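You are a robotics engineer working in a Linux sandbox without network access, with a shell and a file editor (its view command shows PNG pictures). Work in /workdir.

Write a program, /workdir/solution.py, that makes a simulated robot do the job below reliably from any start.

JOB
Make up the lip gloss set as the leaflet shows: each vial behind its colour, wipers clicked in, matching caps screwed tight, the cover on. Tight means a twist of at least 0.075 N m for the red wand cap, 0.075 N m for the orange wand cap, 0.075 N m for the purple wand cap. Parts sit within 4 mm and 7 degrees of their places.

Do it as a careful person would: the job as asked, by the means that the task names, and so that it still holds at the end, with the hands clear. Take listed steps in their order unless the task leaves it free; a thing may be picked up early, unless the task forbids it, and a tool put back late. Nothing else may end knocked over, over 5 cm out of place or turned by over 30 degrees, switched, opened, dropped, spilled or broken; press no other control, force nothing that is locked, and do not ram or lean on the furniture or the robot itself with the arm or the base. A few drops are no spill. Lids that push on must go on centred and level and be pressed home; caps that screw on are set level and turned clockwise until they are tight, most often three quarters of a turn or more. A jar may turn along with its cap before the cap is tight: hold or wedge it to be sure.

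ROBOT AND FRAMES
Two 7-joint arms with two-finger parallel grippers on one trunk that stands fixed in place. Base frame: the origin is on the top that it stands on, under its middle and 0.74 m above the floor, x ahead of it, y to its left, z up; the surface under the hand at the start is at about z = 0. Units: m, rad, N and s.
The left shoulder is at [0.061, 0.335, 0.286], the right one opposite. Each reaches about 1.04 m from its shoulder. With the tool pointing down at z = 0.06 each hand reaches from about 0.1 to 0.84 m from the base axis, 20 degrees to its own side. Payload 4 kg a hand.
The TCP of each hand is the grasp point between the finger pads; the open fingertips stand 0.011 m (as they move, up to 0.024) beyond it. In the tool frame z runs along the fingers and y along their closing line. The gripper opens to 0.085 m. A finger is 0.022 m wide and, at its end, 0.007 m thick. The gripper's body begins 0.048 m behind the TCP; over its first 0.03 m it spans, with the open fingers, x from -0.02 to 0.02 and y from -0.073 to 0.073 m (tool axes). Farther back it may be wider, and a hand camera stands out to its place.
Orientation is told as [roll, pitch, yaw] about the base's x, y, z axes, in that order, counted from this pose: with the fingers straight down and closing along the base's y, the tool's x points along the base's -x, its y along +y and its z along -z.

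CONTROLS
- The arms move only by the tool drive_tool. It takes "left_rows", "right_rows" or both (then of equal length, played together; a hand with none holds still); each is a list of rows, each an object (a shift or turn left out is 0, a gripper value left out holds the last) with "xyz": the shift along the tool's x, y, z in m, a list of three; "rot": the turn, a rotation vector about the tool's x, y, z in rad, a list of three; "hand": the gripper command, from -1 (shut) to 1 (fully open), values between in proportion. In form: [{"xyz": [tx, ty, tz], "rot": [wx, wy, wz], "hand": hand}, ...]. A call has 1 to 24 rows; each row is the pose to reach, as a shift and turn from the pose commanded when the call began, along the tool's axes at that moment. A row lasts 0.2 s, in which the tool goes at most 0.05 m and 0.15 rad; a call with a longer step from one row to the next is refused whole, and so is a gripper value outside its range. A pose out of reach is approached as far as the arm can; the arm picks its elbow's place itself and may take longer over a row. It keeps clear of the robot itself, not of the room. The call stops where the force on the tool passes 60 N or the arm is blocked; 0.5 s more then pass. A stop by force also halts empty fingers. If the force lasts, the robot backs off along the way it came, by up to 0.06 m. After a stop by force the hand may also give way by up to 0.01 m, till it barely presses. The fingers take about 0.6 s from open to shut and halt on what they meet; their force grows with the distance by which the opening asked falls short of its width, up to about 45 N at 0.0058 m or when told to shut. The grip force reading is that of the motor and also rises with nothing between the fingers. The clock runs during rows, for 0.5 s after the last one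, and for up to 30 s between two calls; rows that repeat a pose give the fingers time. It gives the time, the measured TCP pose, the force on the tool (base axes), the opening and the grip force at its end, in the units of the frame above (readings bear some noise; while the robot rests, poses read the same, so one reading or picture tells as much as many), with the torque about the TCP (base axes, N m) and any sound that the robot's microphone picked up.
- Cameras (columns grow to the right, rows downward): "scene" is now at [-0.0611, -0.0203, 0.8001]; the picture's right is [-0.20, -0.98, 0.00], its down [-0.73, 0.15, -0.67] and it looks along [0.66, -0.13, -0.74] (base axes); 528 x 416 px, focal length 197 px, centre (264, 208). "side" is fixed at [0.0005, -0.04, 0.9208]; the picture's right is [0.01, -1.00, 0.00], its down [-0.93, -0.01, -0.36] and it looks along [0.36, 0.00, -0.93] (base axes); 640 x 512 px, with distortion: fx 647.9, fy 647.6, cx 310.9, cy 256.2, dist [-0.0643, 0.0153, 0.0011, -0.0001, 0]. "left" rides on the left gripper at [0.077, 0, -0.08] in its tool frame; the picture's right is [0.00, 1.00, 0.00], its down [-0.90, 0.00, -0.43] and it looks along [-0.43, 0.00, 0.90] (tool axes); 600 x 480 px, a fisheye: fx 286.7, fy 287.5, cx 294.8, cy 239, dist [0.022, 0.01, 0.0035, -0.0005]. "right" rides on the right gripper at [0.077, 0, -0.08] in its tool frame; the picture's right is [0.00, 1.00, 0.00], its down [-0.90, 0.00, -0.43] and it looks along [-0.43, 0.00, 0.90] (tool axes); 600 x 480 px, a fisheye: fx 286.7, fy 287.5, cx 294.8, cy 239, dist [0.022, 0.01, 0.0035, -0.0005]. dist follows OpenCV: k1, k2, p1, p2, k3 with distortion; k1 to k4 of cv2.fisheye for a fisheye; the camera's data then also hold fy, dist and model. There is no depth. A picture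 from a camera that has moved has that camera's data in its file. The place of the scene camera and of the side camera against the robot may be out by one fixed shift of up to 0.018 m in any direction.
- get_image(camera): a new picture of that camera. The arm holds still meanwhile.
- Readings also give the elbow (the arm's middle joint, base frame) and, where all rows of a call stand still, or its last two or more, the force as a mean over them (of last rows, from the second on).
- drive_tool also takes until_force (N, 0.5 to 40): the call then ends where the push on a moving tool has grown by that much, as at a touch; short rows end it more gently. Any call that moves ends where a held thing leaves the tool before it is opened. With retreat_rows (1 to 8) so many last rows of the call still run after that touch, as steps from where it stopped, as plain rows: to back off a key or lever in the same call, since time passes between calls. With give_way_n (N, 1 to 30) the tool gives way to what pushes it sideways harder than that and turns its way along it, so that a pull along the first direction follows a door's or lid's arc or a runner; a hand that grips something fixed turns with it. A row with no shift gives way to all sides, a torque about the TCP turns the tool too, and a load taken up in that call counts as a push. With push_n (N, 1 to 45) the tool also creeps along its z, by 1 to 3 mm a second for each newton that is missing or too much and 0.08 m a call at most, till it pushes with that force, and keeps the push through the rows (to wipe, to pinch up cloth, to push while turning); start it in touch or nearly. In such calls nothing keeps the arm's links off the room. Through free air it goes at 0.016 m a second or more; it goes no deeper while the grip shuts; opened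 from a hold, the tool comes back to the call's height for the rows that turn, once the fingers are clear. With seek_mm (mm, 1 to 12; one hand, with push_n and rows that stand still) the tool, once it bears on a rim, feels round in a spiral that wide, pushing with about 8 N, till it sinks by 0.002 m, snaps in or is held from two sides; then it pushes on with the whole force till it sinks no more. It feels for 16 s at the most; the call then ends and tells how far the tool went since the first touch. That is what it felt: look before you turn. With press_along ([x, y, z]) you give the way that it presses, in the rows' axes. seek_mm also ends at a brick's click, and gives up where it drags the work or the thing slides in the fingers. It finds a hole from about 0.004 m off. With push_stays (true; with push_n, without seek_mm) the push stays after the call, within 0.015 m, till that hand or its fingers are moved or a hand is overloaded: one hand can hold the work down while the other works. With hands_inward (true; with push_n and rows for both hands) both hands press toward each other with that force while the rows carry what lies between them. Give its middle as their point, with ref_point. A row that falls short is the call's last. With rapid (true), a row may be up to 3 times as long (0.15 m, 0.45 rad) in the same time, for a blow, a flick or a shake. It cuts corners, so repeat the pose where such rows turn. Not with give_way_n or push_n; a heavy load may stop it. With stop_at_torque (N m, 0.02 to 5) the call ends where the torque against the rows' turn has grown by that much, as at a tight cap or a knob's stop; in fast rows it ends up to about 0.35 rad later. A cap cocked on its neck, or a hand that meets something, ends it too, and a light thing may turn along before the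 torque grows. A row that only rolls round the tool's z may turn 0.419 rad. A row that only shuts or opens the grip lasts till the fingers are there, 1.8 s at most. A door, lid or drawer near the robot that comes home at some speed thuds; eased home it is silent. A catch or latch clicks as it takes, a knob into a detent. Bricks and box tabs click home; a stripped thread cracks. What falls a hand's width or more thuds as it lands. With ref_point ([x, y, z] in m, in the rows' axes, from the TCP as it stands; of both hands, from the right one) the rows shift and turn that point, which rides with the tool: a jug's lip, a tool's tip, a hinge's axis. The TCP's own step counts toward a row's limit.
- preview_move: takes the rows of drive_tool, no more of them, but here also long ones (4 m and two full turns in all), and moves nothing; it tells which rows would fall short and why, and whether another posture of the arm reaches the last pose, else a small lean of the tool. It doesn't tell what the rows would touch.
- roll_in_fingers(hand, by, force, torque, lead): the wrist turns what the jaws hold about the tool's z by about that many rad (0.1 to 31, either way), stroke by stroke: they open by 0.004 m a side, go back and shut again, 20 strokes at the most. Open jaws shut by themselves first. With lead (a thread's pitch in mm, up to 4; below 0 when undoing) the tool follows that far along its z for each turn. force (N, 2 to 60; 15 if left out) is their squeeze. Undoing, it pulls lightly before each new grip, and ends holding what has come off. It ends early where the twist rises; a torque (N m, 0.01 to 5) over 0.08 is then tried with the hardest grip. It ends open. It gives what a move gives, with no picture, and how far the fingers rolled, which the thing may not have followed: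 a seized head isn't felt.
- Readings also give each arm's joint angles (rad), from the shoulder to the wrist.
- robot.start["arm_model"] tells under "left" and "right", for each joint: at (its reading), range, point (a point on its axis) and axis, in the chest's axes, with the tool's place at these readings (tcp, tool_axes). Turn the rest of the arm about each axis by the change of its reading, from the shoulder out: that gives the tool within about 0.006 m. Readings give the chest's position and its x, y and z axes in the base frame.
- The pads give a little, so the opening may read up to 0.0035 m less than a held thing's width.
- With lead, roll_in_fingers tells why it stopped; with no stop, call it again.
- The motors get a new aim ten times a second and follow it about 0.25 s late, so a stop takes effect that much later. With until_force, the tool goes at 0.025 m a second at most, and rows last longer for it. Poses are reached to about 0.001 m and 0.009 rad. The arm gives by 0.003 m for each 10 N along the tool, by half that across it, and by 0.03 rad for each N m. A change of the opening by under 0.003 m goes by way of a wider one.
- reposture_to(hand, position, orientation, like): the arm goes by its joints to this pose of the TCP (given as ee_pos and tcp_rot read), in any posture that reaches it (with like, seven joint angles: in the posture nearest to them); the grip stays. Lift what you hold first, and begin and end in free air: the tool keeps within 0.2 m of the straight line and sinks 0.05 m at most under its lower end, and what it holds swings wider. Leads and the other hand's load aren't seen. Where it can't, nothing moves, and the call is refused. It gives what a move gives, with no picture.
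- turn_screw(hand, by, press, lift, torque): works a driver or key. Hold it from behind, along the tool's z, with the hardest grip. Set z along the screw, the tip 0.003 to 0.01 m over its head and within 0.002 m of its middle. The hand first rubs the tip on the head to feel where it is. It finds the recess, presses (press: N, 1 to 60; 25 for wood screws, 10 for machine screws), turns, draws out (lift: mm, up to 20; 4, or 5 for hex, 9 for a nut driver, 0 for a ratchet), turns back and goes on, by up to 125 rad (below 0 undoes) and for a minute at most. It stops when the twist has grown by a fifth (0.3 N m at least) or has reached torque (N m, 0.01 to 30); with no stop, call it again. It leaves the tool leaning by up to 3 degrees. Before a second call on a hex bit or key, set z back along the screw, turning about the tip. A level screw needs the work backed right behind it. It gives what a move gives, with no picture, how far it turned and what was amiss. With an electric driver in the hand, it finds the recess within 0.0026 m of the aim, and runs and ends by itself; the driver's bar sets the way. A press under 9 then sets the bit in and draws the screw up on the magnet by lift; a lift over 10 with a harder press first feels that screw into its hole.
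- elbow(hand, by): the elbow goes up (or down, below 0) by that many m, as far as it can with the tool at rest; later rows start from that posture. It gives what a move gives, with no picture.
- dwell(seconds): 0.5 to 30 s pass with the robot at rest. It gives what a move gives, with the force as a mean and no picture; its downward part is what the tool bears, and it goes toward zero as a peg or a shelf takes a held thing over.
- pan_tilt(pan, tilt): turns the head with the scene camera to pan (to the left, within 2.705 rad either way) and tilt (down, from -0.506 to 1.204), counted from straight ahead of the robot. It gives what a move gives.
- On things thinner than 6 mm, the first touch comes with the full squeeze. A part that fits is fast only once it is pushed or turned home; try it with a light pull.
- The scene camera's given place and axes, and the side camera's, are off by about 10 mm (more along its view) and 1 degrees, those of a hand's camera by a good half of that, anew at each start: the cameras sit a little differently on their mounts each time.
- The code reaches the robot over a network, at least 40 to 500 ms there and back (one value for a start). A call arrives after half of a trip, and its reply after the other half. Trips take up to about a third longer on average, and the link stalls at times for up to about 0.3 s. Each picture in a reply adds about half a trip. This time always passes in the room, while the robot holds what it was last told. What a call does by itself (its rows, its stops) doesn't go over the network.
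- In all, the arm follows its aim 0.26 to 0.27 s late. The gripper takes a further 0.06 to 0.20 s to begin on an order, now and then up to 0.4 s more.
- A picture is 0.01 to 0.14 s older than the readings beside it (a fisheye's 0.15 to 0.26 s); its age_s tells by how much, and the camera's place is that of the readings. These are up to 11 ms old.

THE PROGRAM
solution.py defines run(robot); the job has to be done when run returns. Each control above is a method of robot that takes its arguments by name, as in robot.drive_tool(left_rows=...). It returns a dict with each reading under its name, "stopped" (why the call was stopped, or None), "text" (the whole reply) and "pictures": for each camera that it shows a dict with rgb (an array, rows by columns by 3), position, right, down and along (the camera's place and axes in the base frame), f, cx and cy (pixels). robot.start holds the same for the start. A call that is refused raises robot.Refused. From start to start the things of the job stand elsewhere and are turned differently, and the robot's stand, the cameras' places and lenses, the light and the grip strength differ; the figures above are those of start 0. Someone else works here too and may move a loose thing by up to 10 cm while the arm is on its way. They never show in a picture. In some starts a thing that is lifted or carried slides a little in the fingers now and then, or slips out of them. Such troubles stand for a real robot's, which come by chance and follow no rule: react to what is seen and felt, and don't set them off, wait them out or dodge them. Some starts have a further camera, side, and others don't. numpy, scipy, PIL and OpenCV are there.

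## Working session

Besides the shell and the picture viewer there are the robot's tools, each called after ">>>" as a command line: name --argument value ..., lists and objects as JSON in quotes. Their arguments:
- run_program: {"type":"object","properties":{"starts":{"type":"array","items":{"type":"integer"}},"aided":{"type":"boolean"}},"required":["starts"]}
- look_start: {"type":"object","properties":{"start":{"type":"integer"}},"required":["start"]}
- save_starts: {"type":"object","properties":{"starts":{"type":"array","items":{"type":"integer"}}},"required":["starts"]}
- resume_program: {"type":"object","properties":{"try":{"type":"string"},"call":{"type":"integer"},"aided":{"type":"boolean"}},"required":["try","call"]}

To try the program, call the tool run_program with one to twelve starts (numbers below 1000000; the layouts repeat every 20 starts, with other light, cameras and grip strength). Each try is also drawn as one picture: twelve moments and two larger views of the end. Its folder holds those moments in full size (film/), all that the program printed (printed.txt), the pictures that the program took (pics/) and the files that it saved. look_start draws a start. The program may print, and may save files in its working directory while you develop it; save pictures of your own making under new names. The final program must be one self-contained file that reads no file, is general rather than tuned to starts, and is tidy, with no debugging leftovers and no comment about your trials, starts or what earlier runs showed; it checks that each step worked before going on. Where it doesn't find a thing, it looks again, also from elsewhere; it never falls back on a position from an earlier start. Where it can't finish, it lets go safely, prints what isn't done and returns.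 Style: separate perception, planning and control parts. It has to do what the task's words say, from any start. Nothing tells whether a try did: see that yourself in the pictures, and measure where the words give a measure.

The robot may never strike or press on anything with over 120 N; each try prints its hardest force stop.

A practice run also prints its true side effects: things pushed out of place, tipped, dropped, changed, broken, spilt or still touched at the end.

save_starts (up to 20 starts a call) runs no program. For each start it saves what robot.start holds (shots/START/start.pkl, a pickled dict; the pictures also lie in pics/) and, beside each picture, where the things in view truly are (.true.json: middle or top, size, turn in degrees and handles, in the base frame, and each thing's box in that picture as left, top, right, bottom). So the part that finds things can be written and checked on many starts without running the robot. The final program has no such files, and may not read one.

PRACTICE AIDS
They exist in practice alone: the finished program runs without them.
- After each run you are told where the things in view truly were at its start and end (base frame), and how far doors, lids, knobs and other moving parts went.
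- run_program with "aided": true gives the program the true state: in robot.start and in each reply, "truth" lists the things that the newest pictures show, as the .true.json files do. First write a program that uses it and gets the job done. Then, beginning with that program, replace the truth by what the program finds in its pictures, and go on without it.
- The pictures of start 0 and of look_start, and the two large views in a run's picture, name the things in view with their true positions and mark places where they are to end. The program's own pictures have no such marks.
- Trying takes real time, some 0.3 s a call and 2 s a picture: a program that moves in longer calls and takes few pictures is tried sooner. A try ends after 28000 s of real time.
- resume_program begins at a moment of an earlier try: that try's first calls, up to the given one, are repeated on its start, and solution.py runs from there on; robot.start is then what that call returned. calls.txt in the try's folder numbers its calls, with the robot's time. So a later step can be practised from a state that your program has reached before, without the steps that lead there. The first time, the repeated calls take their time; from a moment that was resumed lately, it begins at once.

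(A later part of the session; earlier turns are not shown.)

```bash
cd /workdir/dev && cat p0_head.py p4_plan.py
```

```text
"""Make up the lip gloss set: vials into the stand, wipers clicked in, caps screwed tight, cover on.

Perception fits the parts' outlines to pictures of the hand cameras, whose mounts are calibrated
on the stand.  Planning chooses the hand, the grasp and the path.  Control drives the arms.
The job ties them together and checks each step by sight and by touch.

Poses are 4 x 4 matrices in the base frame; units are m, rad and N.
"""
import copy
import itertools
from contextlib import contextmanager, suppress
from dataclasses import dataclass, replace
from functools import cached_property, partial

import cv2
import numpy as np
from scipy.ndimage import gaussian_filter1d
from scipy.spatial.transform import Rotation

# ======================================================================================
# Dimensions
# ======================================================================================

COLOURS = ("red", "orange", "purple")
SIDES = ("left", "right")

BOARD_TOP = 0.009
BOARD_RIM = 0.007
VIAL_FELT_HALF = (0.093, 0.073)
WAND_FELT_HALF = (0.093, 0.083)
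PEGS = ((-0.055, 0.038), (0.0, 0.038), (0.055, 0.038))
PEG_RADIUS = 0.002
PEG_TOP = 0.017
RACK_TOP = 0.064
RACK_CORNERS = ((-0.078, -0.060, 0.0), (0.078, -0.030, RACK_TOP))

LEAFLET_HALF = 0.21
LEAFLET_HEIGHT = 0.305
LEAFLET_LEAN = np.radians(30)
LEAFLET_DEPTH = 0.193

STAND_HALF = (0.062, 0.018)
STAND_TOP = 0.030
PLINTH_HALF = (0.069, 0.025)
PLINTH_TOP = 0.012
SOCKET_HALF = 0.0115
SOCKET_FLOOR = 0.013
SOCKETS = (-0.042, 0.0, 0.042)
LABEL_LEVEL = 0.020

VIAL_HALF = 0.0109
VIAL_SHOULDER = 0.060
VIAL_HEIGHT = 0.070
NECK_RADIUS = 0.0074
NECK_BORE = 0.0058

WIPER_RADIUS = 0.0072
WIPER_BORE = 0.0045
WIPER_BODY = 0.0056
WIPER_FOOT = 0.0037
WIPER_TAPER = 0.0071
WIPER_FLANGE = 0.0122
WIPER_HEIGHT = 0.015
WIPER_SEAT = 0.058

CAP_RADIUS = 0.0109
CAP_HEIGHT = 0.0306
CAP_BAND = 0.004
CAP_RESTING = 0.0656
CAP_SEAT = 0.0604
THREAD_PITCH = 0.003
WAND_RADIUS = 0.0019
WAND_LENGTH = 0.050

COVER_HALF = (0.065, 0.021)
COVER_HEIGHT = 0.098
BADGE_RADIUS = 0.009

FULL_OPENING = 0.085
CAMERA_PLACE = (0.077, 0.0, -0.080)
CAMERA_PITCH = np.radians(25.5)

# ======================================================================================
# Geometry
# ======================================================================================

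UP = np.array([0.0, 0.0, 1.0])
TOOL_DOWN = np.diag([-1.0, 1.0, -1.0, 1.0])


def frame(position=(0, 0, 0), rotation=np.eye(3)):
    pose = np.eye(4)
    pose[:3, :3], pose[:3, 3] = rotation, position
    return pose


def shift(x=0.0, y=0.0, z=0.0):
    return frame((x, y, z))


def turn(x=0.0, y=0.0, z=0.0):
    """The turn by a rotation vector."""
    return frame(rotation=Rotation.from_rotvec([x, y, z]).as_matrix())


def inverse(pose):
    return frame(-pose[:3, :3].T @ pose[:3, 3], pose[:3, :3].T)


def apply(pose, points):
    return np.asarray(points, float) @ pose[:3, :3].T + pose[:3, 3]


def rotation_vector(pose):
    return Rotation.from_matrix(pose[:3, :3]).as_rotvec()


def nudged(pose, step):
    """The pose after a shift and a turn (six numbers) along its own axes."""
    return pose @ shift(*step[:3]) @ turn(*step[3:])


def raised(pose, height):
    return shift(z=height) @ pose


def heading(pose):
    return np.arctan2(pose[1, 0], pose[0, 0])


def tilt(pose):
    return np.arccos(np.clip(pose[2, 2], -1, 1))


def fall_line(pose):
    """The heading toward which a tilted pose leans."""
    return np.arctan2(pose[1, 2], pose[0, 2] + 1e-6)


def on_table(pose):
    return shift(*pose[:2, 3]) @ turn(z=heading(pose))


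def length(vectors):
    return np.linalg.norm(vectors, axis=-1)


def unit(vectors):
    return vectors / (length(vectors)[..., None] + 1e-12)


def ramp(values, low, high):
    return np.clip((values - low) / (high - low), 0, 1)


def tool_pose(position, yaw=0.0, lean=0.0, roll=0.0):
    """A tool pose counted from straight down; a positive lean brings the camera on top."""
    return frame(position, Rotation.from_euler("xyz", [roll, lean, yaw]).as_matrix()) @ TOOL_DOWN


def tool_angles(pose):
    """Yaw, lean and roll of a tool pose."""
    return Rotation.from_matrix((pose @ TOOL_DOWN)[:3, :3]).as_euler("xyz")[::-1]


def fingertip_reach(opening):
    """How far the fingertips stand beyond the TCP; they swing forward as the gripper shuts."""
    return 0.024 - 0.057 + np.sqrt(0.057 ** 2 - (opening / 2 - 0.006) ** 2)


@dataclass
class Box:
    """A box between two corners that are given in its own frame."""
    pose: np.ndarray
    low: tuple
    high: tuple

    def moved(self, pose):
        return Box(pose @ self.pose, self.low, self.high)

    def grown(self, margin):
        return Box(self.pose, np.subtract(self.low, margin), np.add(self.high, margin))

    def corners(self):
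        return apply(self.pose, list(itertools.product(*zip(self.low, self.high))))

    def distance(self, points):
        """Distance of each point from the box, below zero inside it."""
        local = apply(inverse(self.pose), points)
        beyond = np.maximum(np.subtract(self.low, local), local - self.high)
        return length(np.maximum(beyond, 0)) + np.minimum(beyond.max(-1), 0)

    def hides(self, eye, points):
        """For each point, whether the box lies between it and the eye."""
        to_local = inverse(self.pose)
        start = apply(to_local, eye)
        way = apply(to_local, points) - start + 1e-12
        first, second = (self.low - start) / way, (self.high - start) / way
        enter, leave = np.minimum(first, second).max(-1), np.maximum(first, second).min(-1)
        return (enter < leave) & (enter < 1) & (leave > 0)


def block(half_x, half_y, bottom, top):
    return Box(np.eye(4), (-half_x, -half_y, bottom), (half_x, half_y, top))


def circle(radius, z, count=28):
    angles = np.linspace(0, 2 * np.pi, count, endpoint=False)
    return np.c_[radius * np.cos(angles), radius * np.sin(angles), np.full(count, z)]


def rectangle(half_x, half_y, z, x=0.0):
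    return np.array([(x + i * half_x, j * half_y, z) for i, j in ((1, 1), (-1, 1), (-1, -1), (1, -1))])


def cylinder(radius, bottom, top):
    return np.r_[circle(radius, bottom), circle(radius, top)]


def bevelled(box, bevel):
    """The corners of a box whose edges are cut back."""
    insets = bevel * (1 - np.eye(3))
    return np.concatenate([Box(box.pose, box.low + inset, box.high - inset).corners() for inset in insets])


def lattice(*axes):
    return np.array(list(itertools.product(*axes)), float)


def spins(count):
    """Evenly spaced turns about the z axis."""
    return [turn(z=2 * np.pi * k / count) for k in range(count)]


def finger_boxes(opening):
    """The fingers and the gripper's palm, in the tool frame."""
    gap, tip = opening / 2, fingertip_reach(opening)
    finger = [((-0.011, gap, tip - 0.038), (0.011, gap + 0.008, tip)),
              ((-0.011, gap + 0.008, tip - 0.038), (0.011, gap + 0.016, tip - 0.018)),
              ((-0.019, gap + 0.002, -0.048), (0.019, gap + 0.036, tip - 0.036))]
    boxes = [Box(spin, *corners) for spin in spins(2) for corners in finger]
    return boxes + [block(0.02, 0.073, -0.078, -0.048)]


# ======================================================================================
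# Planning: reach and clearance
# ======================================================================================

UPPER_ARM, FOREARM, HAND_LENGTH = 0.421, 0.3143, 0.3095
WRIST_SPAN = (0.262, 0.715)
JOINT_LIMITS = np.array([2.9, 2.1, 2.9, 2.5, 2.9, 1.95, 2.9])
SWIVELS = (0.0, 0.35, -0.35, 0.7, -0.7)
DETOUR_SPREADS = (1.0, 0.6, 1.0, 0.6, 0.3, 0.6, 2.0)
LINK_RADII = np.array([0.055, 0.055, 0.075, 0.06, 0.055, 0.055, 0.055, 0.055])
TALLEST_PART = 0.115
TRAVEL_FLOOR = 0.127
SLIDE_ROOM = 0.01
TABLE = Box(np.eye(4), (-1, -1, -1), (1, 1, 0))


def hand_boxes(opening):
    """The whole hand with its wrist and its camera, in the tool frame."""
    camera = Box(np.eye(4), (0.04, -0.025, -0.13), (0.11, 0.025, -0.062))
    return [*finger_boxes(opening), block(0.045, 0.045, -0.36, -0.078), camera]


class Solid:
    """Boxes stacked into arrays, for quick tests of distance."""

    def __init__(self, boxes):
        self.axes = np.array([box.pose[:3, :3].T for box in boxes])
        self.middles = np.array([apply(box.pose, np.add(box.low, box.high) / 2) for box in boxes])
        self.halves = np.array([np.subtract(box.high, box.low) / 2 for box in boxes])

    def distance(self, points):
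        beyond = abs(np.einsum("bij,pbj->pbi", self.axes, points[:, None] - self.middles)) - self.halves
        return length(np.maximum(beyond, 0)).min(1)

    def lowest(self, pose):
        return (apply(pose, self.middles)[:, 2] - (abs(self.axes @ pose[2, :3]) * self.halves).sum(1)).min()

    def aloft(self, pose):
        """The pose, raised as far as needed to pass over all the parts."""
        return raised(pose, max(0.0, TRAVEL_FLOOR - self.lowest(pose)))

    def gap(self, pose, other):
        """The gap, by separating axes, between this solid at a pose and another; below zero if they overlap."""
        mine, theirs = np.broadcast_arrays((self.axes @ pose[:3, :3].T)[:, None], other.axes)
        crossed = np.cross(mine[:, :, :, None], theirs[:, :, None]).reshape(*mine.shape[:2], 9, 3)
        axes = np.concatenate([mine, theirs, unit(crossed + 1e-6 * mine[:, :, :1])], 2)
        apart = abs(axes @ (other.middles - apply(pose, self.middles)[:, None])[..., None])
        apart -= abs(axes @ mine.swapaxes(2, 3)) @ self.halves[:, None, :, None]
        apart -= abs(axes @ theirs.swapaxes(2, 3)) @ other.halves[..., None]
        return apart.max((2, 3)).min()

    def stands_free(self, pose, other, margin):
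        """Whether this solid, resting at a pose, has so much room on all sides."""
        return all(self.gap(shift(*offset) @ pose, other) > 0 for offset in circle(margin, 0.005, 6))


def roll_bend_roll(pose, sense):
    """A turn as three angles about z, y and z, with the middle one of the given sign."""
    return (np.arctan2(sense * pose[1, 2], sense * pose[0, 2]), sense * tilt(pose),
            np.arctan2(sense * pose[2, 1], -sense * pose[2, 0]))


class Reach:
    """An arm's kinematics."""

    def __init__(self, model, chest):
        self.shoulder = np.add(chest, [*model["point"][0][:2], model["point"][1][2]])
        sign = -np.sign(model["axis"][0][2])
        self.signs = np.array([-sign, 1, sign, 1, sign, 1, sign])
        self.park = tool_pose((0.31, 0.42 * sign, 0.17), -2.0 * sign)

    def bearing(self, point):
        return np.arctan2(point[1] - self.shoulder[1], point[0] - self.shoulder[0])

    def wrist(self, tool):
        return tool[:3, 3] - HAND_LENGTH * tool[:3, 2] - self.shoulder

    def posture(self, tool, swivel=0.0):
        """The joint angles for a tool pose, with the elbow swivelled from its highest place."""
        wrist = self.wrist(tool)
        bend = np.clip((wrist @ wrist - UPPER_ARM ** 2 - FOREARM ** 2) / (2 * UPPER_ARM * FOREARM), -1, 1)
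        elbow = np.arccos(bend)
        lift = np.arctan2(length(wrist[:2]), wrist[2]) - np.arctan2(FOREARM * np.sin(elbow), UPPER_ARM + FOREARM * bend)
        upper = turn(*swivel * unit(wrist)) @ turn(z=np.arctan2(wrist[1], wrist[0])) @ turn(y=lift)
        hand = inverse(upper @ turn(y=elbow)) @ tool @ turn(z=np.pi)
        return self.signs * (*roll_bend_roll(upper, np.copysign(1, -upper[2, 0])), elbow,
                             *roll_bend_roll(hand, np.copysign(1, hand[0, 2])))

    def chain(self, joints):
        """The tool pose, and points along the links that go with LINK_RADII."""
        q = self.signs * joints
        elbow = shift(*self.shoulder) @ turn(z=q[0]) @ turn(y=q[1]) @ shift(z=UPPER_ARM)
        wrist = elbow @ turn(z=q[2]) @ turn(y=q[3]) @ shift(z=FOREARM)
        tool = wrist @ turn(z=q[4]) @ turn(y=q[5]) @ turn(z=q[6] + np.pi) @ shift(z=HAND_LENGTH)
        return tool, np.r_[np.linspace(self.shoulder, elbow[:3, 3], 6)[3:5], np.linspace(elbow[:3, 3], wrist[:3, 3], 6)]

    def strain(self, tool, joints):
        """How awkward a posture is; infinite where it is out of reach."""
        span, twist = length(self.wrist(tool)), abs(joints[6])
        if not WRIST_SPAN[0] < span < WRIST_SPAN[1] or (abs(joints) > JOINT_LIMITS).any():
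            return np.inf
        return 0.1 * twist + ramp(twist, 2.1, 2.9) + ramp(span, 0.278, WRIST_SPAN[0]) + ramp(span, 0.55, 0.72)


class Space:
    """The free room around one arm with a given hand and load."""

    def __init__(self, reach, body, obstacles):
        self.reach, self.body, self.obstacles = reach, Solid(body), Solid(obstacles)

    def link_gap(self, points):
        return (self.obstacles.distance(points) - LINK_RADII).min()

    def posture(self, tool):
        """Joint angles for a pose that keep the links clear, with their strain; or None and infinity."""
        for swivel in SWIVELS:
            joints = self.reach.posture(tool, swivel)
            strain = self.reach.strain(tool, joints)
            if strain == np.inf:
                break
            if self.link_gap(self.reach.chain(joints)[1]) > 0:
                return joints, strain + abs(swivel)
        return None, np.inf

    def cost(self, tool):
        """How hard it is to bring the tool straight down to a pose; infinite where it can't be done."""
        strain = max(self.posture(tool)[1], self.posture(self.body.aloft(tool))[1])
        gap = self.body.gap(tool, self.obstacles) if strain < np.inf else 0.0
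        return strain + 2 * ramp(gap, 0.005, 0) + 0.5 * ramp(gap, 0.015, 0) if gap > 0.0005 else np.inf

    def admits(self, tools, margin):
        """Whether the tool may pass through all of these poses."""
        return all(self.body.gap(tool, self.obstacles) > margin and self.posture(tool)[1] < np.inf for tool in tools)

    def gap(self, joints):
        tool, points = self.reach.chain(joints)
        return min(self.link_gap(points), self.body.gap(tool, self.obstacles), self.body.lowest(tool) - TALLEST_PART)

    def detours(self, start, end):
        """Lists of postures by way of which a move may succeed, the plainest first."""
        yield []
        halfway = self.body.aloft(self.reach.chain((start + end) / 2)[0])
        for tool in (*(shift(x, 0, 0.01) @ halfway for x in (0, -0.06, 0.06, -0.12, 0.12)),
                     self.body.aloft(self.reach.park)):
            joints = self.posture(tool)[0]
            if joints is not None:
                yield from ([np.r_[joints[:6], other[6]]] for other in (joints, start, end))
        chance = np.random.default_rng(0)
        for spread, count in itertools.product(np.linspace(0.03, 0.5, 300), (1, 2)):
            stops = np.linspace(start, end, count + 2)[1:-1] + spread * chance.normal(0, DETOUR_SPREADS, (count, 7))
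            if (abs(stops) < JOINT_LIMITS).all():
                yield list(stops)

    def route(self, start, goal):
        """Postures that lead by straight lines in the joints to a pose, or None."""
        end = self.posture(goal)[0]
< truncated lines 401-456 >
..., 0.05), (65, 90, 115), (-0.004, 0.001))]
    + [Grip(VIAL_HEIGHT, 22, VIAL_HEIGHT / 2, 90, -0.004, twist=90, aside=aside, play=0.013)
       for aside in (-0.005, 0, 0.005)],
    "cap": [Grip(0.022, 20, *hold, play=0.01) for hold in lattice((0.006, 0.022), (60, 85, 110), (-0.005, -0.001))],
    "wiper": [Grip(0.0155, 12, 0.009, lean, shy, twist=twist, aside=aside, play=0.01)
              for lean, shy in ((54, 0), (79, -0.002), (104, 0))
              for twist, aside in lattice((0, 45, 90, 135), (-0.006, 0, 0.006))],
}


@dataclass
class Seat:
    """Where a part ends, in the stand's frame, and three heights above that place: the one where it
    enters, the one where the close fit begins, and the highest at which it may be let go.
    It is set down with the given force."""
    pose: np.ndarray
    entry: float
    catch: float
    rest: float
    force: float = 4.0

    def holds(self, stand, pose):
        offset = inverse(stand @ self.pose) @ pose
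        return length(offset[:2, 3]) < 0.003 and -0.003 < offset[2, 3] < self.rest and tilt(offset) < 0.25


OPEN_SEAT = Seat(np.eye(4), 0.004, 0.004, 0.03)


def vial_seat(socket):
    depth = STAND_TOP - SOCKET_FLOOR
    return Seat(shift(socket, 0, SOCKET_FLOOR), depth, depth, 0.004)


def wiper_seat(socket):
    depth = VIAL_HEIGHT - WIPER_SEAT
    return Seat(shift(socket, 0, SOCKET_FLOOR + WIPER_SEAT), depth, depth, 0.009)


def cap_seat(socket):
    depth = WIPER_SEAT + WIPER_HEIGHT - CAP_SEAT
    return Seat(shift(socket, 0, SOCKET_FLOOR + CAP_SEAT), depth + WAND_LENGTH, depth, CAP_RESTING - CAP_SEAT + 0.0025)


def cover_seat():
    caps_top = SOCKET_FLOOR + CAP_SEAT + CAP_HEIGHT
    return Seat(shift(z=PLINTH_TOP), caps_top - PLINTH_TOP, STAND_TOP - PLINTH_TOP, 0.004, force=10)


def equivalents(model, pose):
    """The poses in which a thing is the same as in this one; for a round thing, two have y level."""
    if model.symmetry > 4:
        pose = shift(*pose[:3, 3]) @ turn(z=fall_line(pose)) @ turn(y=tilt(pose))
    return [pose @ spin for spin in spins(model.symmetry)]


def between_pads(held):
    """A thing's pose in the tool frame once the pads have centred it and squared it to themselves."""
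    squared = shift(held[0, 3], 0, held[2, 3]) @ turn(y=np.arctan2(held[0, 2], held[2, 2]))
    return max((squared @ spin for spin in spins(4)), key=lambda pose: pose[:3, 0] @ held[:3, 0])


@dataclass
class Pick:
    """A way to take up a thing: the tool's pose, and the thing's pose in the tool frame."""
    cost: float
    arm: "Arm"
    grip: Grip
    tool: np.ndarray
    held: np.ndarray


class Planner:
    """Chooses hands, grips and viewpoints.  While one arm works, the other is parked."""

    def __init__(self, scene, arms):
        self.scene, self.arms = scene, arms
        self.spurned = []

    def space(self, arm, opening=None, load=None, ignored=()):
        obstacles = [box for thing in self.scene.known() if thing not in ignored for box in thing.boxes]
        obstacles += [TABLE, *room_boxes(self.scene.leaflet.pose)]
        for other in self.arms:
            if other is not arm:
                points = other.reach.chain(other.reach.posture(other.reach.park))[1]
                obstacles += [block(0.06, 0.06, -0.06, 0.06).moved(shift(*point)) for point in points]
                obstacles += [box.grown(0.015).moved(other.reach.park) for box in hand_boxes(other.opening)]
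        if load is None:
            load = [Box(box.pose, box.low - SLIDE_ROOM * UP, box.high) for box in arm.load_boxes]
        return Space(arm.reach, hand_boxes(arm.opening if opening is None else opening) + load, obstacles)

    @contextmanager
    def trying(self, tool):
        """Remember a tool pose as one to avoid, unless the enclosed moves succeed."""
        self.spurned.append(tool)
        yield
        self.spurned.pop()

    def distaste(self, tool):
        """A penalty for tool poses like one that has led to a setback; after two they are ruled out."""
        count = sum(length(tool[:3, 3] - other[:3, 3]) < 0.02 and length(rotation_vector(inverse(other) @ tool)) < 0.25
                    for other in self.spurned)
        return 1.5 * count if count < 2 else np.inf

    def easiest(self, space, tools):
        """The cheapest of some tool poses to come down to, with its cost."""
        costs = [space.cost(tool) + self.distaste(tool) + 3 * abs(tool[2, 1]) + 4 * (1 + tool[2, 2])
                 if tool[2, 2] < -0.5 and abs(tool[2, 1]) < 0.6 else np.inf for tool in tools]
        return min(costs), tools[np.argmin(costs)]

    def placing(self, arm, thing, held, opening, goal):
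        """The cost and the tool pose of setting down a thing that is held in a given way."""
        hosts = [other for other in self.scene.seated if length(other.pose[:2, 3] - goal[:2, 3]) < 0.005]
        return self.easiest(self.space(arm, opening, [], [thing, *hosts]),
                            [pose @ inverse(held) for pose in equivalents(thing.model, goal)])

    def picks(self, thing, pose, grips, favourite=None):
        """The ways in which a hand can take hold of a thing at a pose, the easiest first."""
        picks = []
        for grip, arm in itertools.product(grips, self.arms):
            space = self.space(arm, grip.opening, finger_boxes(grip.width), [thing])
            for grasp in grip.tools():
                cost, tool = self.easiest(space, [same @ grasp for same in equivalents(thing.model, pose)])
                cost += 2.5 * length(arm.reach.wrist(tool)) + 20 * np.hypot(grip.shy, grip.aside) + 0.3 * (arm is not favourite)
                if cost < np.inf:
                    picks.append(Pick(cost + 0.02 * (grip.twist % 90), arm, grip, tool, inverse(grasp)))
        return sorted(picks, key=lambda pick: pick.cost)

    def easiest_carry(self, thing, picks, goal):
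        """Of some ways to take up a thing, the easiest by which it can be set down at a goal, or None."""
        least, best = np.inf, None
        for pick in picks:
            if pick.cost < least:
                cost = pick.cost + self.placing(pick.arm, thing, pick.held, pick.grip.opening, goal)[0]
                if cost < least:
                    least, best = cost, pick
        return best

    def pick(self, thing, goal, favourite):
        return self.easiest_carry(thing, self.picks(thing, thing.pose, GRIPS[thing.model.kind], favourite), goal)

    def staging(self, thing, places, favourite):
        """A way to take up a thing, and the first of some places that it can then be brought to; or None."""
        picks = self.picks(thing, thing.pose, GRIPS[thing.model.kind] + PINCHES.get(thing.model.kind, []), favourite)
        for place in itertools.islice(places, 12 if picks else 0):
            pick = self.easiest_carry(thing, picks, place)
            if pick:
                return pick, place
        return None

    def overhead(self, thing, height, opening, arms, twist=0.0):
        """An arm and a pose, straight down with the fingertips at a height on a thing's axis, or None.
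        The twist is the turn from the middle of the wrist's range that would suit best."""
        place = (*thing.middle[:2], height + fingertip_reach(opening))
        for arm in arms:
            space = self.space(arm, opening, [], [other for other in self.scene.known()
                                                  if length(other.middle[:2] - place[:2]) < 0.005])
            tools = {extra: tool_pose(place, arm.reach.bearing(place) + np.pi + twist + extra)
                     for extra in np.linspace(-3, 3, 13)}
            cost, extra = min((space.cost(tool) + self.distaste(tool) + 0.3 * abs(extra), extra)
                              for extra, tool in tools.items())
            if cost < np.inf:
                return arm, tools[extra]
        return None

    def viewpoint(self, arm, points, screens, cost, height=0.14):
        """The cost and the tool pose of the cheapest viewpoint that shows some points."""
        space, middle = self.space(arm), np.mean(points, 0)
        offsets = np.linspace(-0.2, 0.2, 11)
        tools = [arm.pose] if space.body.lowest(arm.pose) > TALLEST_PART else []
        for spin in spins(12):
            above = space.body.aloft(shift(*middle[:2], height) @ spin @ TOOL_DOWN)
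            tools += [shift(*offset) @ above for offset in lattice(offsets, offsets)]
        costs, best = [cost(tool) for tool in tools], (np.inf, None)
        for k in np.argsort(costs):
            if costs[k] >= best[0]:
                break
            total = costs[k] + 0.5 * space.posture(tools[k])[1] + self.distaste(tools[k])
            if total < best[0] and space.body.gap(tools[k], space.obstacles) > 0.01:
                seen = Viewpoint(arm.camera, tools[k], arm.opening, arm.load_boxes).shows(points, screens)
                total += 6 * (1 - seen.mean())
                if total < best[0] and seen.any():
                    best = total, tools[k]
        return best

    def close_view(self, arms, points, screens, views):
        """An arm and a pose that show some points from near by and from another side than the views do."""
        middle = np.mean(points, 0)

        def cost_for(arm):
            here = arm.pose

            def cost(tool):
                camera = tool @ arm.camera.mount
                sight = middle - camera[:3, 3]
                parallax = min((length(unit(sight) - unit(middle - view.eye)) for view in views), default=1.0)
                effort = 2 * length(tool[:3, 3] - here[:3, 3]) + 0.2 * length(tool[:3, 0] - here[:3, 0])
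                return 10 * length(sight) + 2 * (1 - unit(sight) @ camera[:3, 2]) + 3 * ramp(parallax, 0.6, 0) + effort
            return cost

        options = [(*self.viewpoint(arm, points, screens, cost_for(arm)), arm) for arm in arms]
        _, tool, arm = min(options, key=lambda option: option[0])
        return arm, tool

    def calibration_views(self, arm):
        """Poses that show the stand from different sides and heights, with the hand turned in between."""
        stand = self.scene.stand
        points = apply(stand.pose, rectangle(*STAND_HALF, STAND_TOP))
        for twist, aside, height in ((1.6, 0.1, 0.14), (0.8, -0.1, 0.19), (0.0, 0.0, 0.14), (-0.8, 0.1, 0.19),
                                     (-1.6, -0.1, 0.14)):
            yaw = arm.reach.bearing(stand.middle) + np.pi + twist * arm.reach.signs[6]
            ideal = tool_pose((*stand.middle[:2], height), yaw) @ shift(-0.02, aside)
            tool = self.viewpoint(arm, points, self.scene.screens(stand), height=height, cost=lambda tool: (
                15 * length(tool[:3, 3] - ideal[:3, 3]) + 2 * length(tool[:3, 0] - ideal[:3, 0])))[1]
            if tool is not None:
                yield tool

    def workable(self, stand, most_cost=1.0):
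        """Whether both hands can come straight down over all the sockets of a stand at this pose."""
        ignored = [self.scene.stand, *self.scene.seated]
        for arm in self.arms:
            space = self.space(arm, 0.034, [], ignored)
            for socket, height in itertools.product(SOCKETS[::2], (0.11, 0.2)):
                place = apply(stand, (socket, 0, height))
                yaws = arm.reach.bearing(place) + np.pi + np.array([-1, 0, 1])
                if length(place[:2]) < 0.15 or min(space.cost(tool_pose(place, yaw)) for yaw in yaws) > most_cost:
                    return False
        return True

    def free_places(self, thing, attitude, yaws=(0, 30, -30, 60, -60, 90), step=0.02):
        """Poses on the bare table for a thing, given by its pose at the origin, the nearest first."""
        body = Solid(thing.model.boxes)
        obstacles = self.space(self.arms[0], ignored=[thing, *self.scene.seated]).obstacles
        places = lattice(np.arange(0.16, 0.45, step), np.arange(-0.3, 0.31, step), np.radians(yaws))
        for x, y, yaw in sorted(places, key=lambda p: length(p[:2] - thing.last_place[:2]) + 0.03 * abs(p[2])):
            pose = shift(x, y) @ turn(z=yaw) @ attitude
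            if body.stands_free(pose, obstacles, 0.025):
                yield pose

    def resting_places(self, load):
        """Where a load can be left: where it came from, else on the table, upright or sloping down to it."""
        yield load.origin
        model = load.thing.model
        for degrees in (0, 90) if model.axis[:, 2].min() == 0 else (90, 50):
            attitude = turn(y=np.radians(degrees))
            attitude = raised(attitude, -Solid(model.boxes).lowest(attitude))
            yield from itertools.islice(self.free_places(load.thing, attitude, range(-135, 181, 45), 0.04), 60)

    def lying_places(self, thing, goal):
        """Free poses on its side from which a part can be brought to a goal in one move."""
        grips = [grip for grip in GRIPS[thing.model.kind] if grip.lean >= 45]
        for place in self.free_places(thing, thing.model.lying, range(-135, 181, 45), 0.04) if grips else ():
            if all(self.easiest_carry(thing, self.picks(thing, place @ turn(x=skew), grips), goal) for skew in (-0.2, 0.2)):
                yield place

    def exits(self, thing):
        """Level shifts that bring a fallen part into the open without hitting anything, the shortest first."""
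        body, obstacles = Solid(thing.model.boxes), self.space(self.arms[0], ignored=[thing]).obstacles
        pose = equivalents(thing.model, thing.pose)[0]
        least_gap = min(0, body.gap(raised(pose, 0.005), obstacles)) - 0.002
        ways = apply(turn(z=fall_line(pose)), circle(1.0, 0, 24))
        for distance in np.arange(0.01, 0.15, 0.01):
            ways = [way for way in ways if body.gap(shift(*distance * way + 0.005 * UP) @ pose, obstacles) > least_gap]
            yield from (distance * way for way in ways
                        if distance > 0.025 and body.stands_free(shift(*distance * way) @ pose, obstacles, 0.02))

    def shove(self, thing):
        """An arm, and the two ends of a stroke of its shut fingers that pushes a fallen part into the open; or None."""
        fingers, body = Solid(finger_boxes(0)), Solid(thing.boxes)
        spaces = {arm: self.space(arm, 0.0, [], [thing]) for arm in self.arms}
        for way in itertools.islice(self.exits(thing), 60):
            for lean, height, spin in itertools.product((0, 0.35, 0.7), (-0.003, 0.004), spins(8)):
                start = (shift(*thing.middle + height * UP) @ spin @ tool_pose((0, 0, 0), np.arctan2(way[1], way[0]), lean)
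                         @ shift(z=-fingertip_reach(0)))
                while fingers.gap(start, body) < 0.003:
                    start = shift(*-0.002 * unit(way)) @ start
                end = shift(*way + 0.003 * unit(way)) @ start
                for arm, space in spaces.items():
                    if space.admits(np.linspace(start, end, 9), 0.001) and space.cost(start) < np.inf and not self.distaste(start):
                        return arm, start, end
        return None
```

```bash
cd /workdir/dev && sed -n 150,215p p4_plan.py; cat p5_ctrl.py
```

```text
            stops = np.linspace(start, end, count + 2)[1:-1] + spread * chance.normal(0, DETOUR_SPREADS, (count, 7))
            if (abs(stops) < JOINT_LIMITS).all():
                yield list(stops)

    def route(self, start, goal):
        """Postures that lead by straight lines in the joints to a pose, or None."""
        end = self.posture(goal)[0]
        if end is None:
            return None
        least_gap = min(0, self.gap(start), self.gap(end)) - 0.004
        for stops in self.detours(start, end):
            way = np.concatenate([np.linspace(*leg, 14) for leg in zip([start, *stops], [*stops, end])])
            if all(self.gap(joints) > least_gap for joints in (*stops, *way)):
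                return [*stops, end]
        return None


# ======================================================================================
# Planning: grips, seats and viewpoints
# ======================================================================================

@dataclass
class Grip:
    """A way to hold a thing, with so much force.  The middle of the fingertips lies at a height on the
    thing's axis, or shy of it.  The hand leans from that axis, is turned about it (yaw) and is twisted
    about its own axis by so many degrees; it may also be set aside, across the width of its fingers."""
    width: float
    force: float
    height: float
    lean: float = 0.0
    shy: float = 0.0
    yaw: float = 0.0
    twist: float = 0.0
    aside: float = 0.0
    play: float = 0.015

    @property
    def opening(self):
        return self.width + self.play

    def tools(self):
        """The tool's poses in the thing's frame, with the camera on either side."""
        lean, yaw, twist = np.radians((self.lean, self.yaw, self.twist))
        tips = turn(z=yaw) @ tool_pose((self.shy, 0, self.height), 0, lean) @ turn(z=twist)
        return [tips @ shift(self.aside, 0, -fingertip_reach(self.width)) @ spin for spin in spins(2 if lean else 1)]


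GRIPS = {
    "vial": [Grip(0.022, 22, *hold) for hold in ((0.032,), (0.034, 20, -0.003), (0.037, 35, -0.004), (0.046, 45),
                                                 (0.046, 56, -0.002))],
    "wiper": [Grip(0.014, 12, *hold) for hold in ((0.007,), (0.007, 20), (0.0075, 35, 0.0015), (0.009, 35, 0.0015),
                                                  (0.0075, 35, 0.0036), (0.008, 45, 0.0024), (0.009, 56, 0.0005))],
    "cap": [Grip(0.022, 20, *hold) for hold in ((0.008,), (0.009, 20, -0.003), (0.011, 35, -0.003), (0.014, 45),
                                                (0.016, 56, -0.002))],
    "cover": [Grip(0.042, 25, *hold, play=0.018) for hold in ((0.068,), (0.079, 20), (0.086, 35))],
    "stand": [Grip(0.036, 38, height, lean, shy)
              for height, lean in ((0.015, 0), (0.019, 25), (0.022, 45)) for shy in (0, 0.03)]
    + [Grip(0.061, 38, *hold, yaw=90, play=0.011) for hold in ((0.028, 35, -0.006), (0.0288, 45, -0.0078))],
}

# Grips that serve only to lift a fallen part out of a tight place.
PINCHES = {
    "vial": [Grip(0.022, 22, *hold, play=0.01) for hold in lattice((0.012, 0.03, 0.05), (65, 90, 115), (-0.004, 0.001))]
    + [Grip(VIAL_HEIGHT, 22, VIAL_HEIGHT / 2, 90, -0.004, twist=90, aside=aside, play=0.013)
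       for aside in (-0.005, 0, 0.005)],
    "cap": [Grip(0.022, 20, *hold, play=0.01) for hold in lattice((0.006, 0.022), (60, 85, 110), (-0.005, -0.001))],
# ======================================================================================
# Control
# ======================================================================================

ARM_GIVE = np.array([0.00015, 0.00015, 0.00035])
TIGHT_TWIST = 0.11
TIGHTENING_GRIP = 21


class Setback(Exception):
    """A step did not go as planned; the job looks again and tries once more."""


class Link:
    """Calls the robot, keeps its newest readings and counts the snaps that it has heard."""

    def __init__(self, robot):
        self.robot = robot
        self.readings = dict(robot.start)
        self.snaps = 0

    def call(self, control, **arguments):
        try:
            reply = getattr(self.robot, control)(**arguments)
        except self.robot.Refused as refusal:
            raise Setback(f"{control} was refused: {refusal}") from refusal
        if "clock" in reply:
            self.readings = {**self.readings, **reply}
        self.snaps += "snap" in reply["text"]
        return reply


def paced(start, goal, step):
    """One pose for each row on the straight way to a goal, easing in and out."""
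    way, turned = goal[:3, 3] - start[:3, 3], rotation_vector(inverse(start) @ goal)
    steps = max(length(way) / step, length(turned) / 0.1, 0.1)
    count = int(np.ceil(steps + min(2.0, steps)))
    speeds = np.minimum(np.minimum(np.arange(1, count + 1), np.arange(count, 0, -1)), 3)
    return [shift(*share * way) @ start @ turn(*share * turned) for share in np.cumsum(speeds) / speeds.sum()]


@dataclass
class Load:
    """A held thing, its pose in the tool frame, and the pose that it was taken from."""
    thing: Thing
    pose: np.ndarray
    grip: Grip
    origin: np.ndarray

    @property
    def overlap(self):
        """How far the thing can slide down before it leaves the fingers."""
        return self.thing.model.boxes[0].high[2] - self.grip.height


class Arm:
    """One arm with its gripper and its camera."""

    def __init__(self, link, side):
        start = link.robot.start
        self.link, self.side = link, side
        self.reach = Reach(start["arm_model"][side], start["chest position"])
        self.camera = HandCamera(start["pictures"][side])
        self.aim = self.pose
        self.load = None
        self.grip_stiffness = 4500.0

    def reading(self, name):
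        return self.link.readings[f"{self.side}_{name}"]

    @property
    def pose(self):
        return tool_pose(self.reading("ee_pos"), *self.reading("tcp_rot")[::-1])

    @property
    def unloaded_pose(self):
        """Where the tool would be if the arm did not give way to the force on it."""
        push = self.reading("force") @ self.pose[:3, :3]
        return self.pose @ shift(*(-ARM_GIVE * push * (abs(push) > 2)))

    @property
    def joints(self):
        return np.array(self.reading("joint angles"))

    @property
    def opening(self):
        return self.reading("gripper_width")

    @property
    def load_boxes(self):
        return [box.moved(self.load.pose) for box in self.load.thing.model.boxes] if self.load else []

    def is_at(self, pose):
        offset = inverse(self.pose) @ pose
        return length(offset[:3, 3]) < 0.004 and length(rotation_vector(offset)) < 0.05

    def look(self):
        picture = self.link.call("get_image", camera=self.side)["pictures"][self.side]
        return View(self.camera, picture["rgb"], self.pose, self.opening, self.load_boxes)

    def grips(self, width):
        """Whether the fingers have halted on something of this width."""
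        return self.reading("gripper_force") > 2 and -0.003 < self.opening - width < 0.004

    def check_load(self, since):
        """Raise a setback if the load has slipped out since the tool was at an earlier pose."""
        if self.load and not self.grips(self.load.grip.width):
            thing, self.load = self.load.thing, None
            thing.last_place = (since[:3, 3] + self.pose[:3, 3]) / 2
            raise Setback(f"the {thing.name} slipped out of the fingers")

    def reposture(self, joints, tool=None):
        """Go by a straight line in the joints to a posture, or to a pose in the posture nearest to it."""
        since, tool = self.pose, self.reach.chain(joints)[0] if tool is None else tool
        stopped = self.link.call("reposture_to", hand=self.side, position=tool[:3, 3].tolist(),
                                 orientation=tool_angles(tool)[::-1].tolist(), like=joints.tolist())["stopped"]
        self.aim = self.pose
        self.check_load(since)
        if stopped:
            raise Setback(f"the {self.side} arm was stopped: {stopped}")

    def drive(self, poses, opening=None, **options):
        """Play one row for each pose.  Returns why the rows were stopped, or None."""
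        hand = {} if opening is None else {"hand": float(2 * opening / FULL_OPENING - 1)}
        for first in range(0, len(poses), 24):
            since, part = self.pose, poses[first:first + 24]
            steps = [inverse(self.aim) @ pose for pose in part]
            rows = [{"xyz": step[:3, 3].tolist(), "rot": rotation_vector(step).tolist(), **hand} for step in steps]
            reply = self.link.call("drive_tool", **{f"{self.side}_rows": rows}, **options)
            stopped = reply["stopped"] or ("out of reach" if "out of reach" in reply["text"] else None)
            self.aim = self.unloaded_pose if stopped or "push_n" in options else part[-1]
            self.check_load(since)
            if stopped:
                return stopped
        return None

    def set_opening(self, opening):
        self.drive([self.aim], opening)

    def glide(self, goal, step=0.02, **options):
        """Go straight to a pose through free air."""
        stopped = self.drive(paced(self.aim, goal, step) + [goal], **options)
        if stopped:
            raise Setback(f"the {self.side} arm was stopped: {stopped}")

    def descend(self, goal):
        """Go straight to a pose among the parts, ready to stop at a touch."""
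        self.glide(goal, 0.005, until_force=4)

    def feel(self, goal, force=4, step=0.0015):
        """Creep toward a pose until the tool is pushed back.  Returns whether it was."""
        return self.drive(paced(self.aim, goal, step), until_force=force) is not None

    def settle(self, goal, point=(0, 0, 0), tolerance=0.0004):
        """Correct in free air until a point that rides with the tool is where the goal puts it."""
        for _ in range(4):
            miss = apply(goal, point) - apply(self.pose, point)
            turned = length(rotation_vector(inverse(self.pose) @ goal))
            if length(miss[:2]) < tolerance and abs(miss[2]) < 0.001 and turned < 0.01:
                break
            self.aim = shift(*-miss) @ goal if turned < 0.01 else self.pose
            self.drive([goal] * 2)

    def grope(self):
        """With the load on a rim, feel round in a spiral until it sinks."""
        self.drive([self.aim] * 2, push_n=6, seek_mm=5, press_along=(-UP @ self.aim[:3, :3]).tolist())

    def squeeze(self, width, force):
        """Shut the fingers on a thing with about the given force, learning how hard this gripper grips.
        Returns whether they hold it."""
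        for _ in range(2):
            asked = max(0.0, width - force / self.grip_stiffness)
            self.set_opening(asked)
            if not self.grips(width):
                return False
            felt = self.reading("gripper_force")
            self.grip_stiffness = np.clip(felt / max(self.opening - asked, 0.001), 1500, 9000)
            if abs(felt - force) < 0.2 * force:
                break
        return True

    def grasp(self, thing, grip):
        if not self.squeeze(grip.width, grip.force):
            self.set_opening(grip.opening)
            raise Setback(f"the fingers missed the {thing.name}")
        held = inverse(self.pose) @ thing.pose
        self.load = Load(thing, held if grip.twist else between_pads(held), grip, thing.pose)

    def release(self):
        opening, self.load = self.load.grip.opening, None
        self.set_opening(opening - 0.004)

    def twist(self, count):
        """The mean of so many readings of the torque against a clockwise turn."""
        return np.mean([self.link.call("dwell", seconds=0.5)[f"{self.side}_ft_torque"][2] for _ in range(count)])

    def spin(self, angle):
        """Spin a cap along its thread until it binds or comes off.  Returns by how much it was turned."""
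        reply = self.link.call("roll_in_fingers", hand=self.side, by=float(angle), force=15.0, torque=0.1,
                               lead=float(np.copysign(2.0, angle)))
        self.aim = self.pose
        return reply["fingers rolled"]

    def tighten(self, width):
        """Turn a cap on in small steps, bearing down so that the stand stays put.  The grip slips
        before the thread is harmed.  Returns whether the cap is tight."""
        if self.squeeze(width, TIGHTENING_GRIP):
            for _ in range(16):
                self.drive([self.aim @ turn(z=0.022)] * 2, push_n=8)
                if self.reading("ft_torque")[2] > 0.8 * TIGHT_TWIST and self.twist(6) > TIGHT_TWIST:
                    return True
        return False
```

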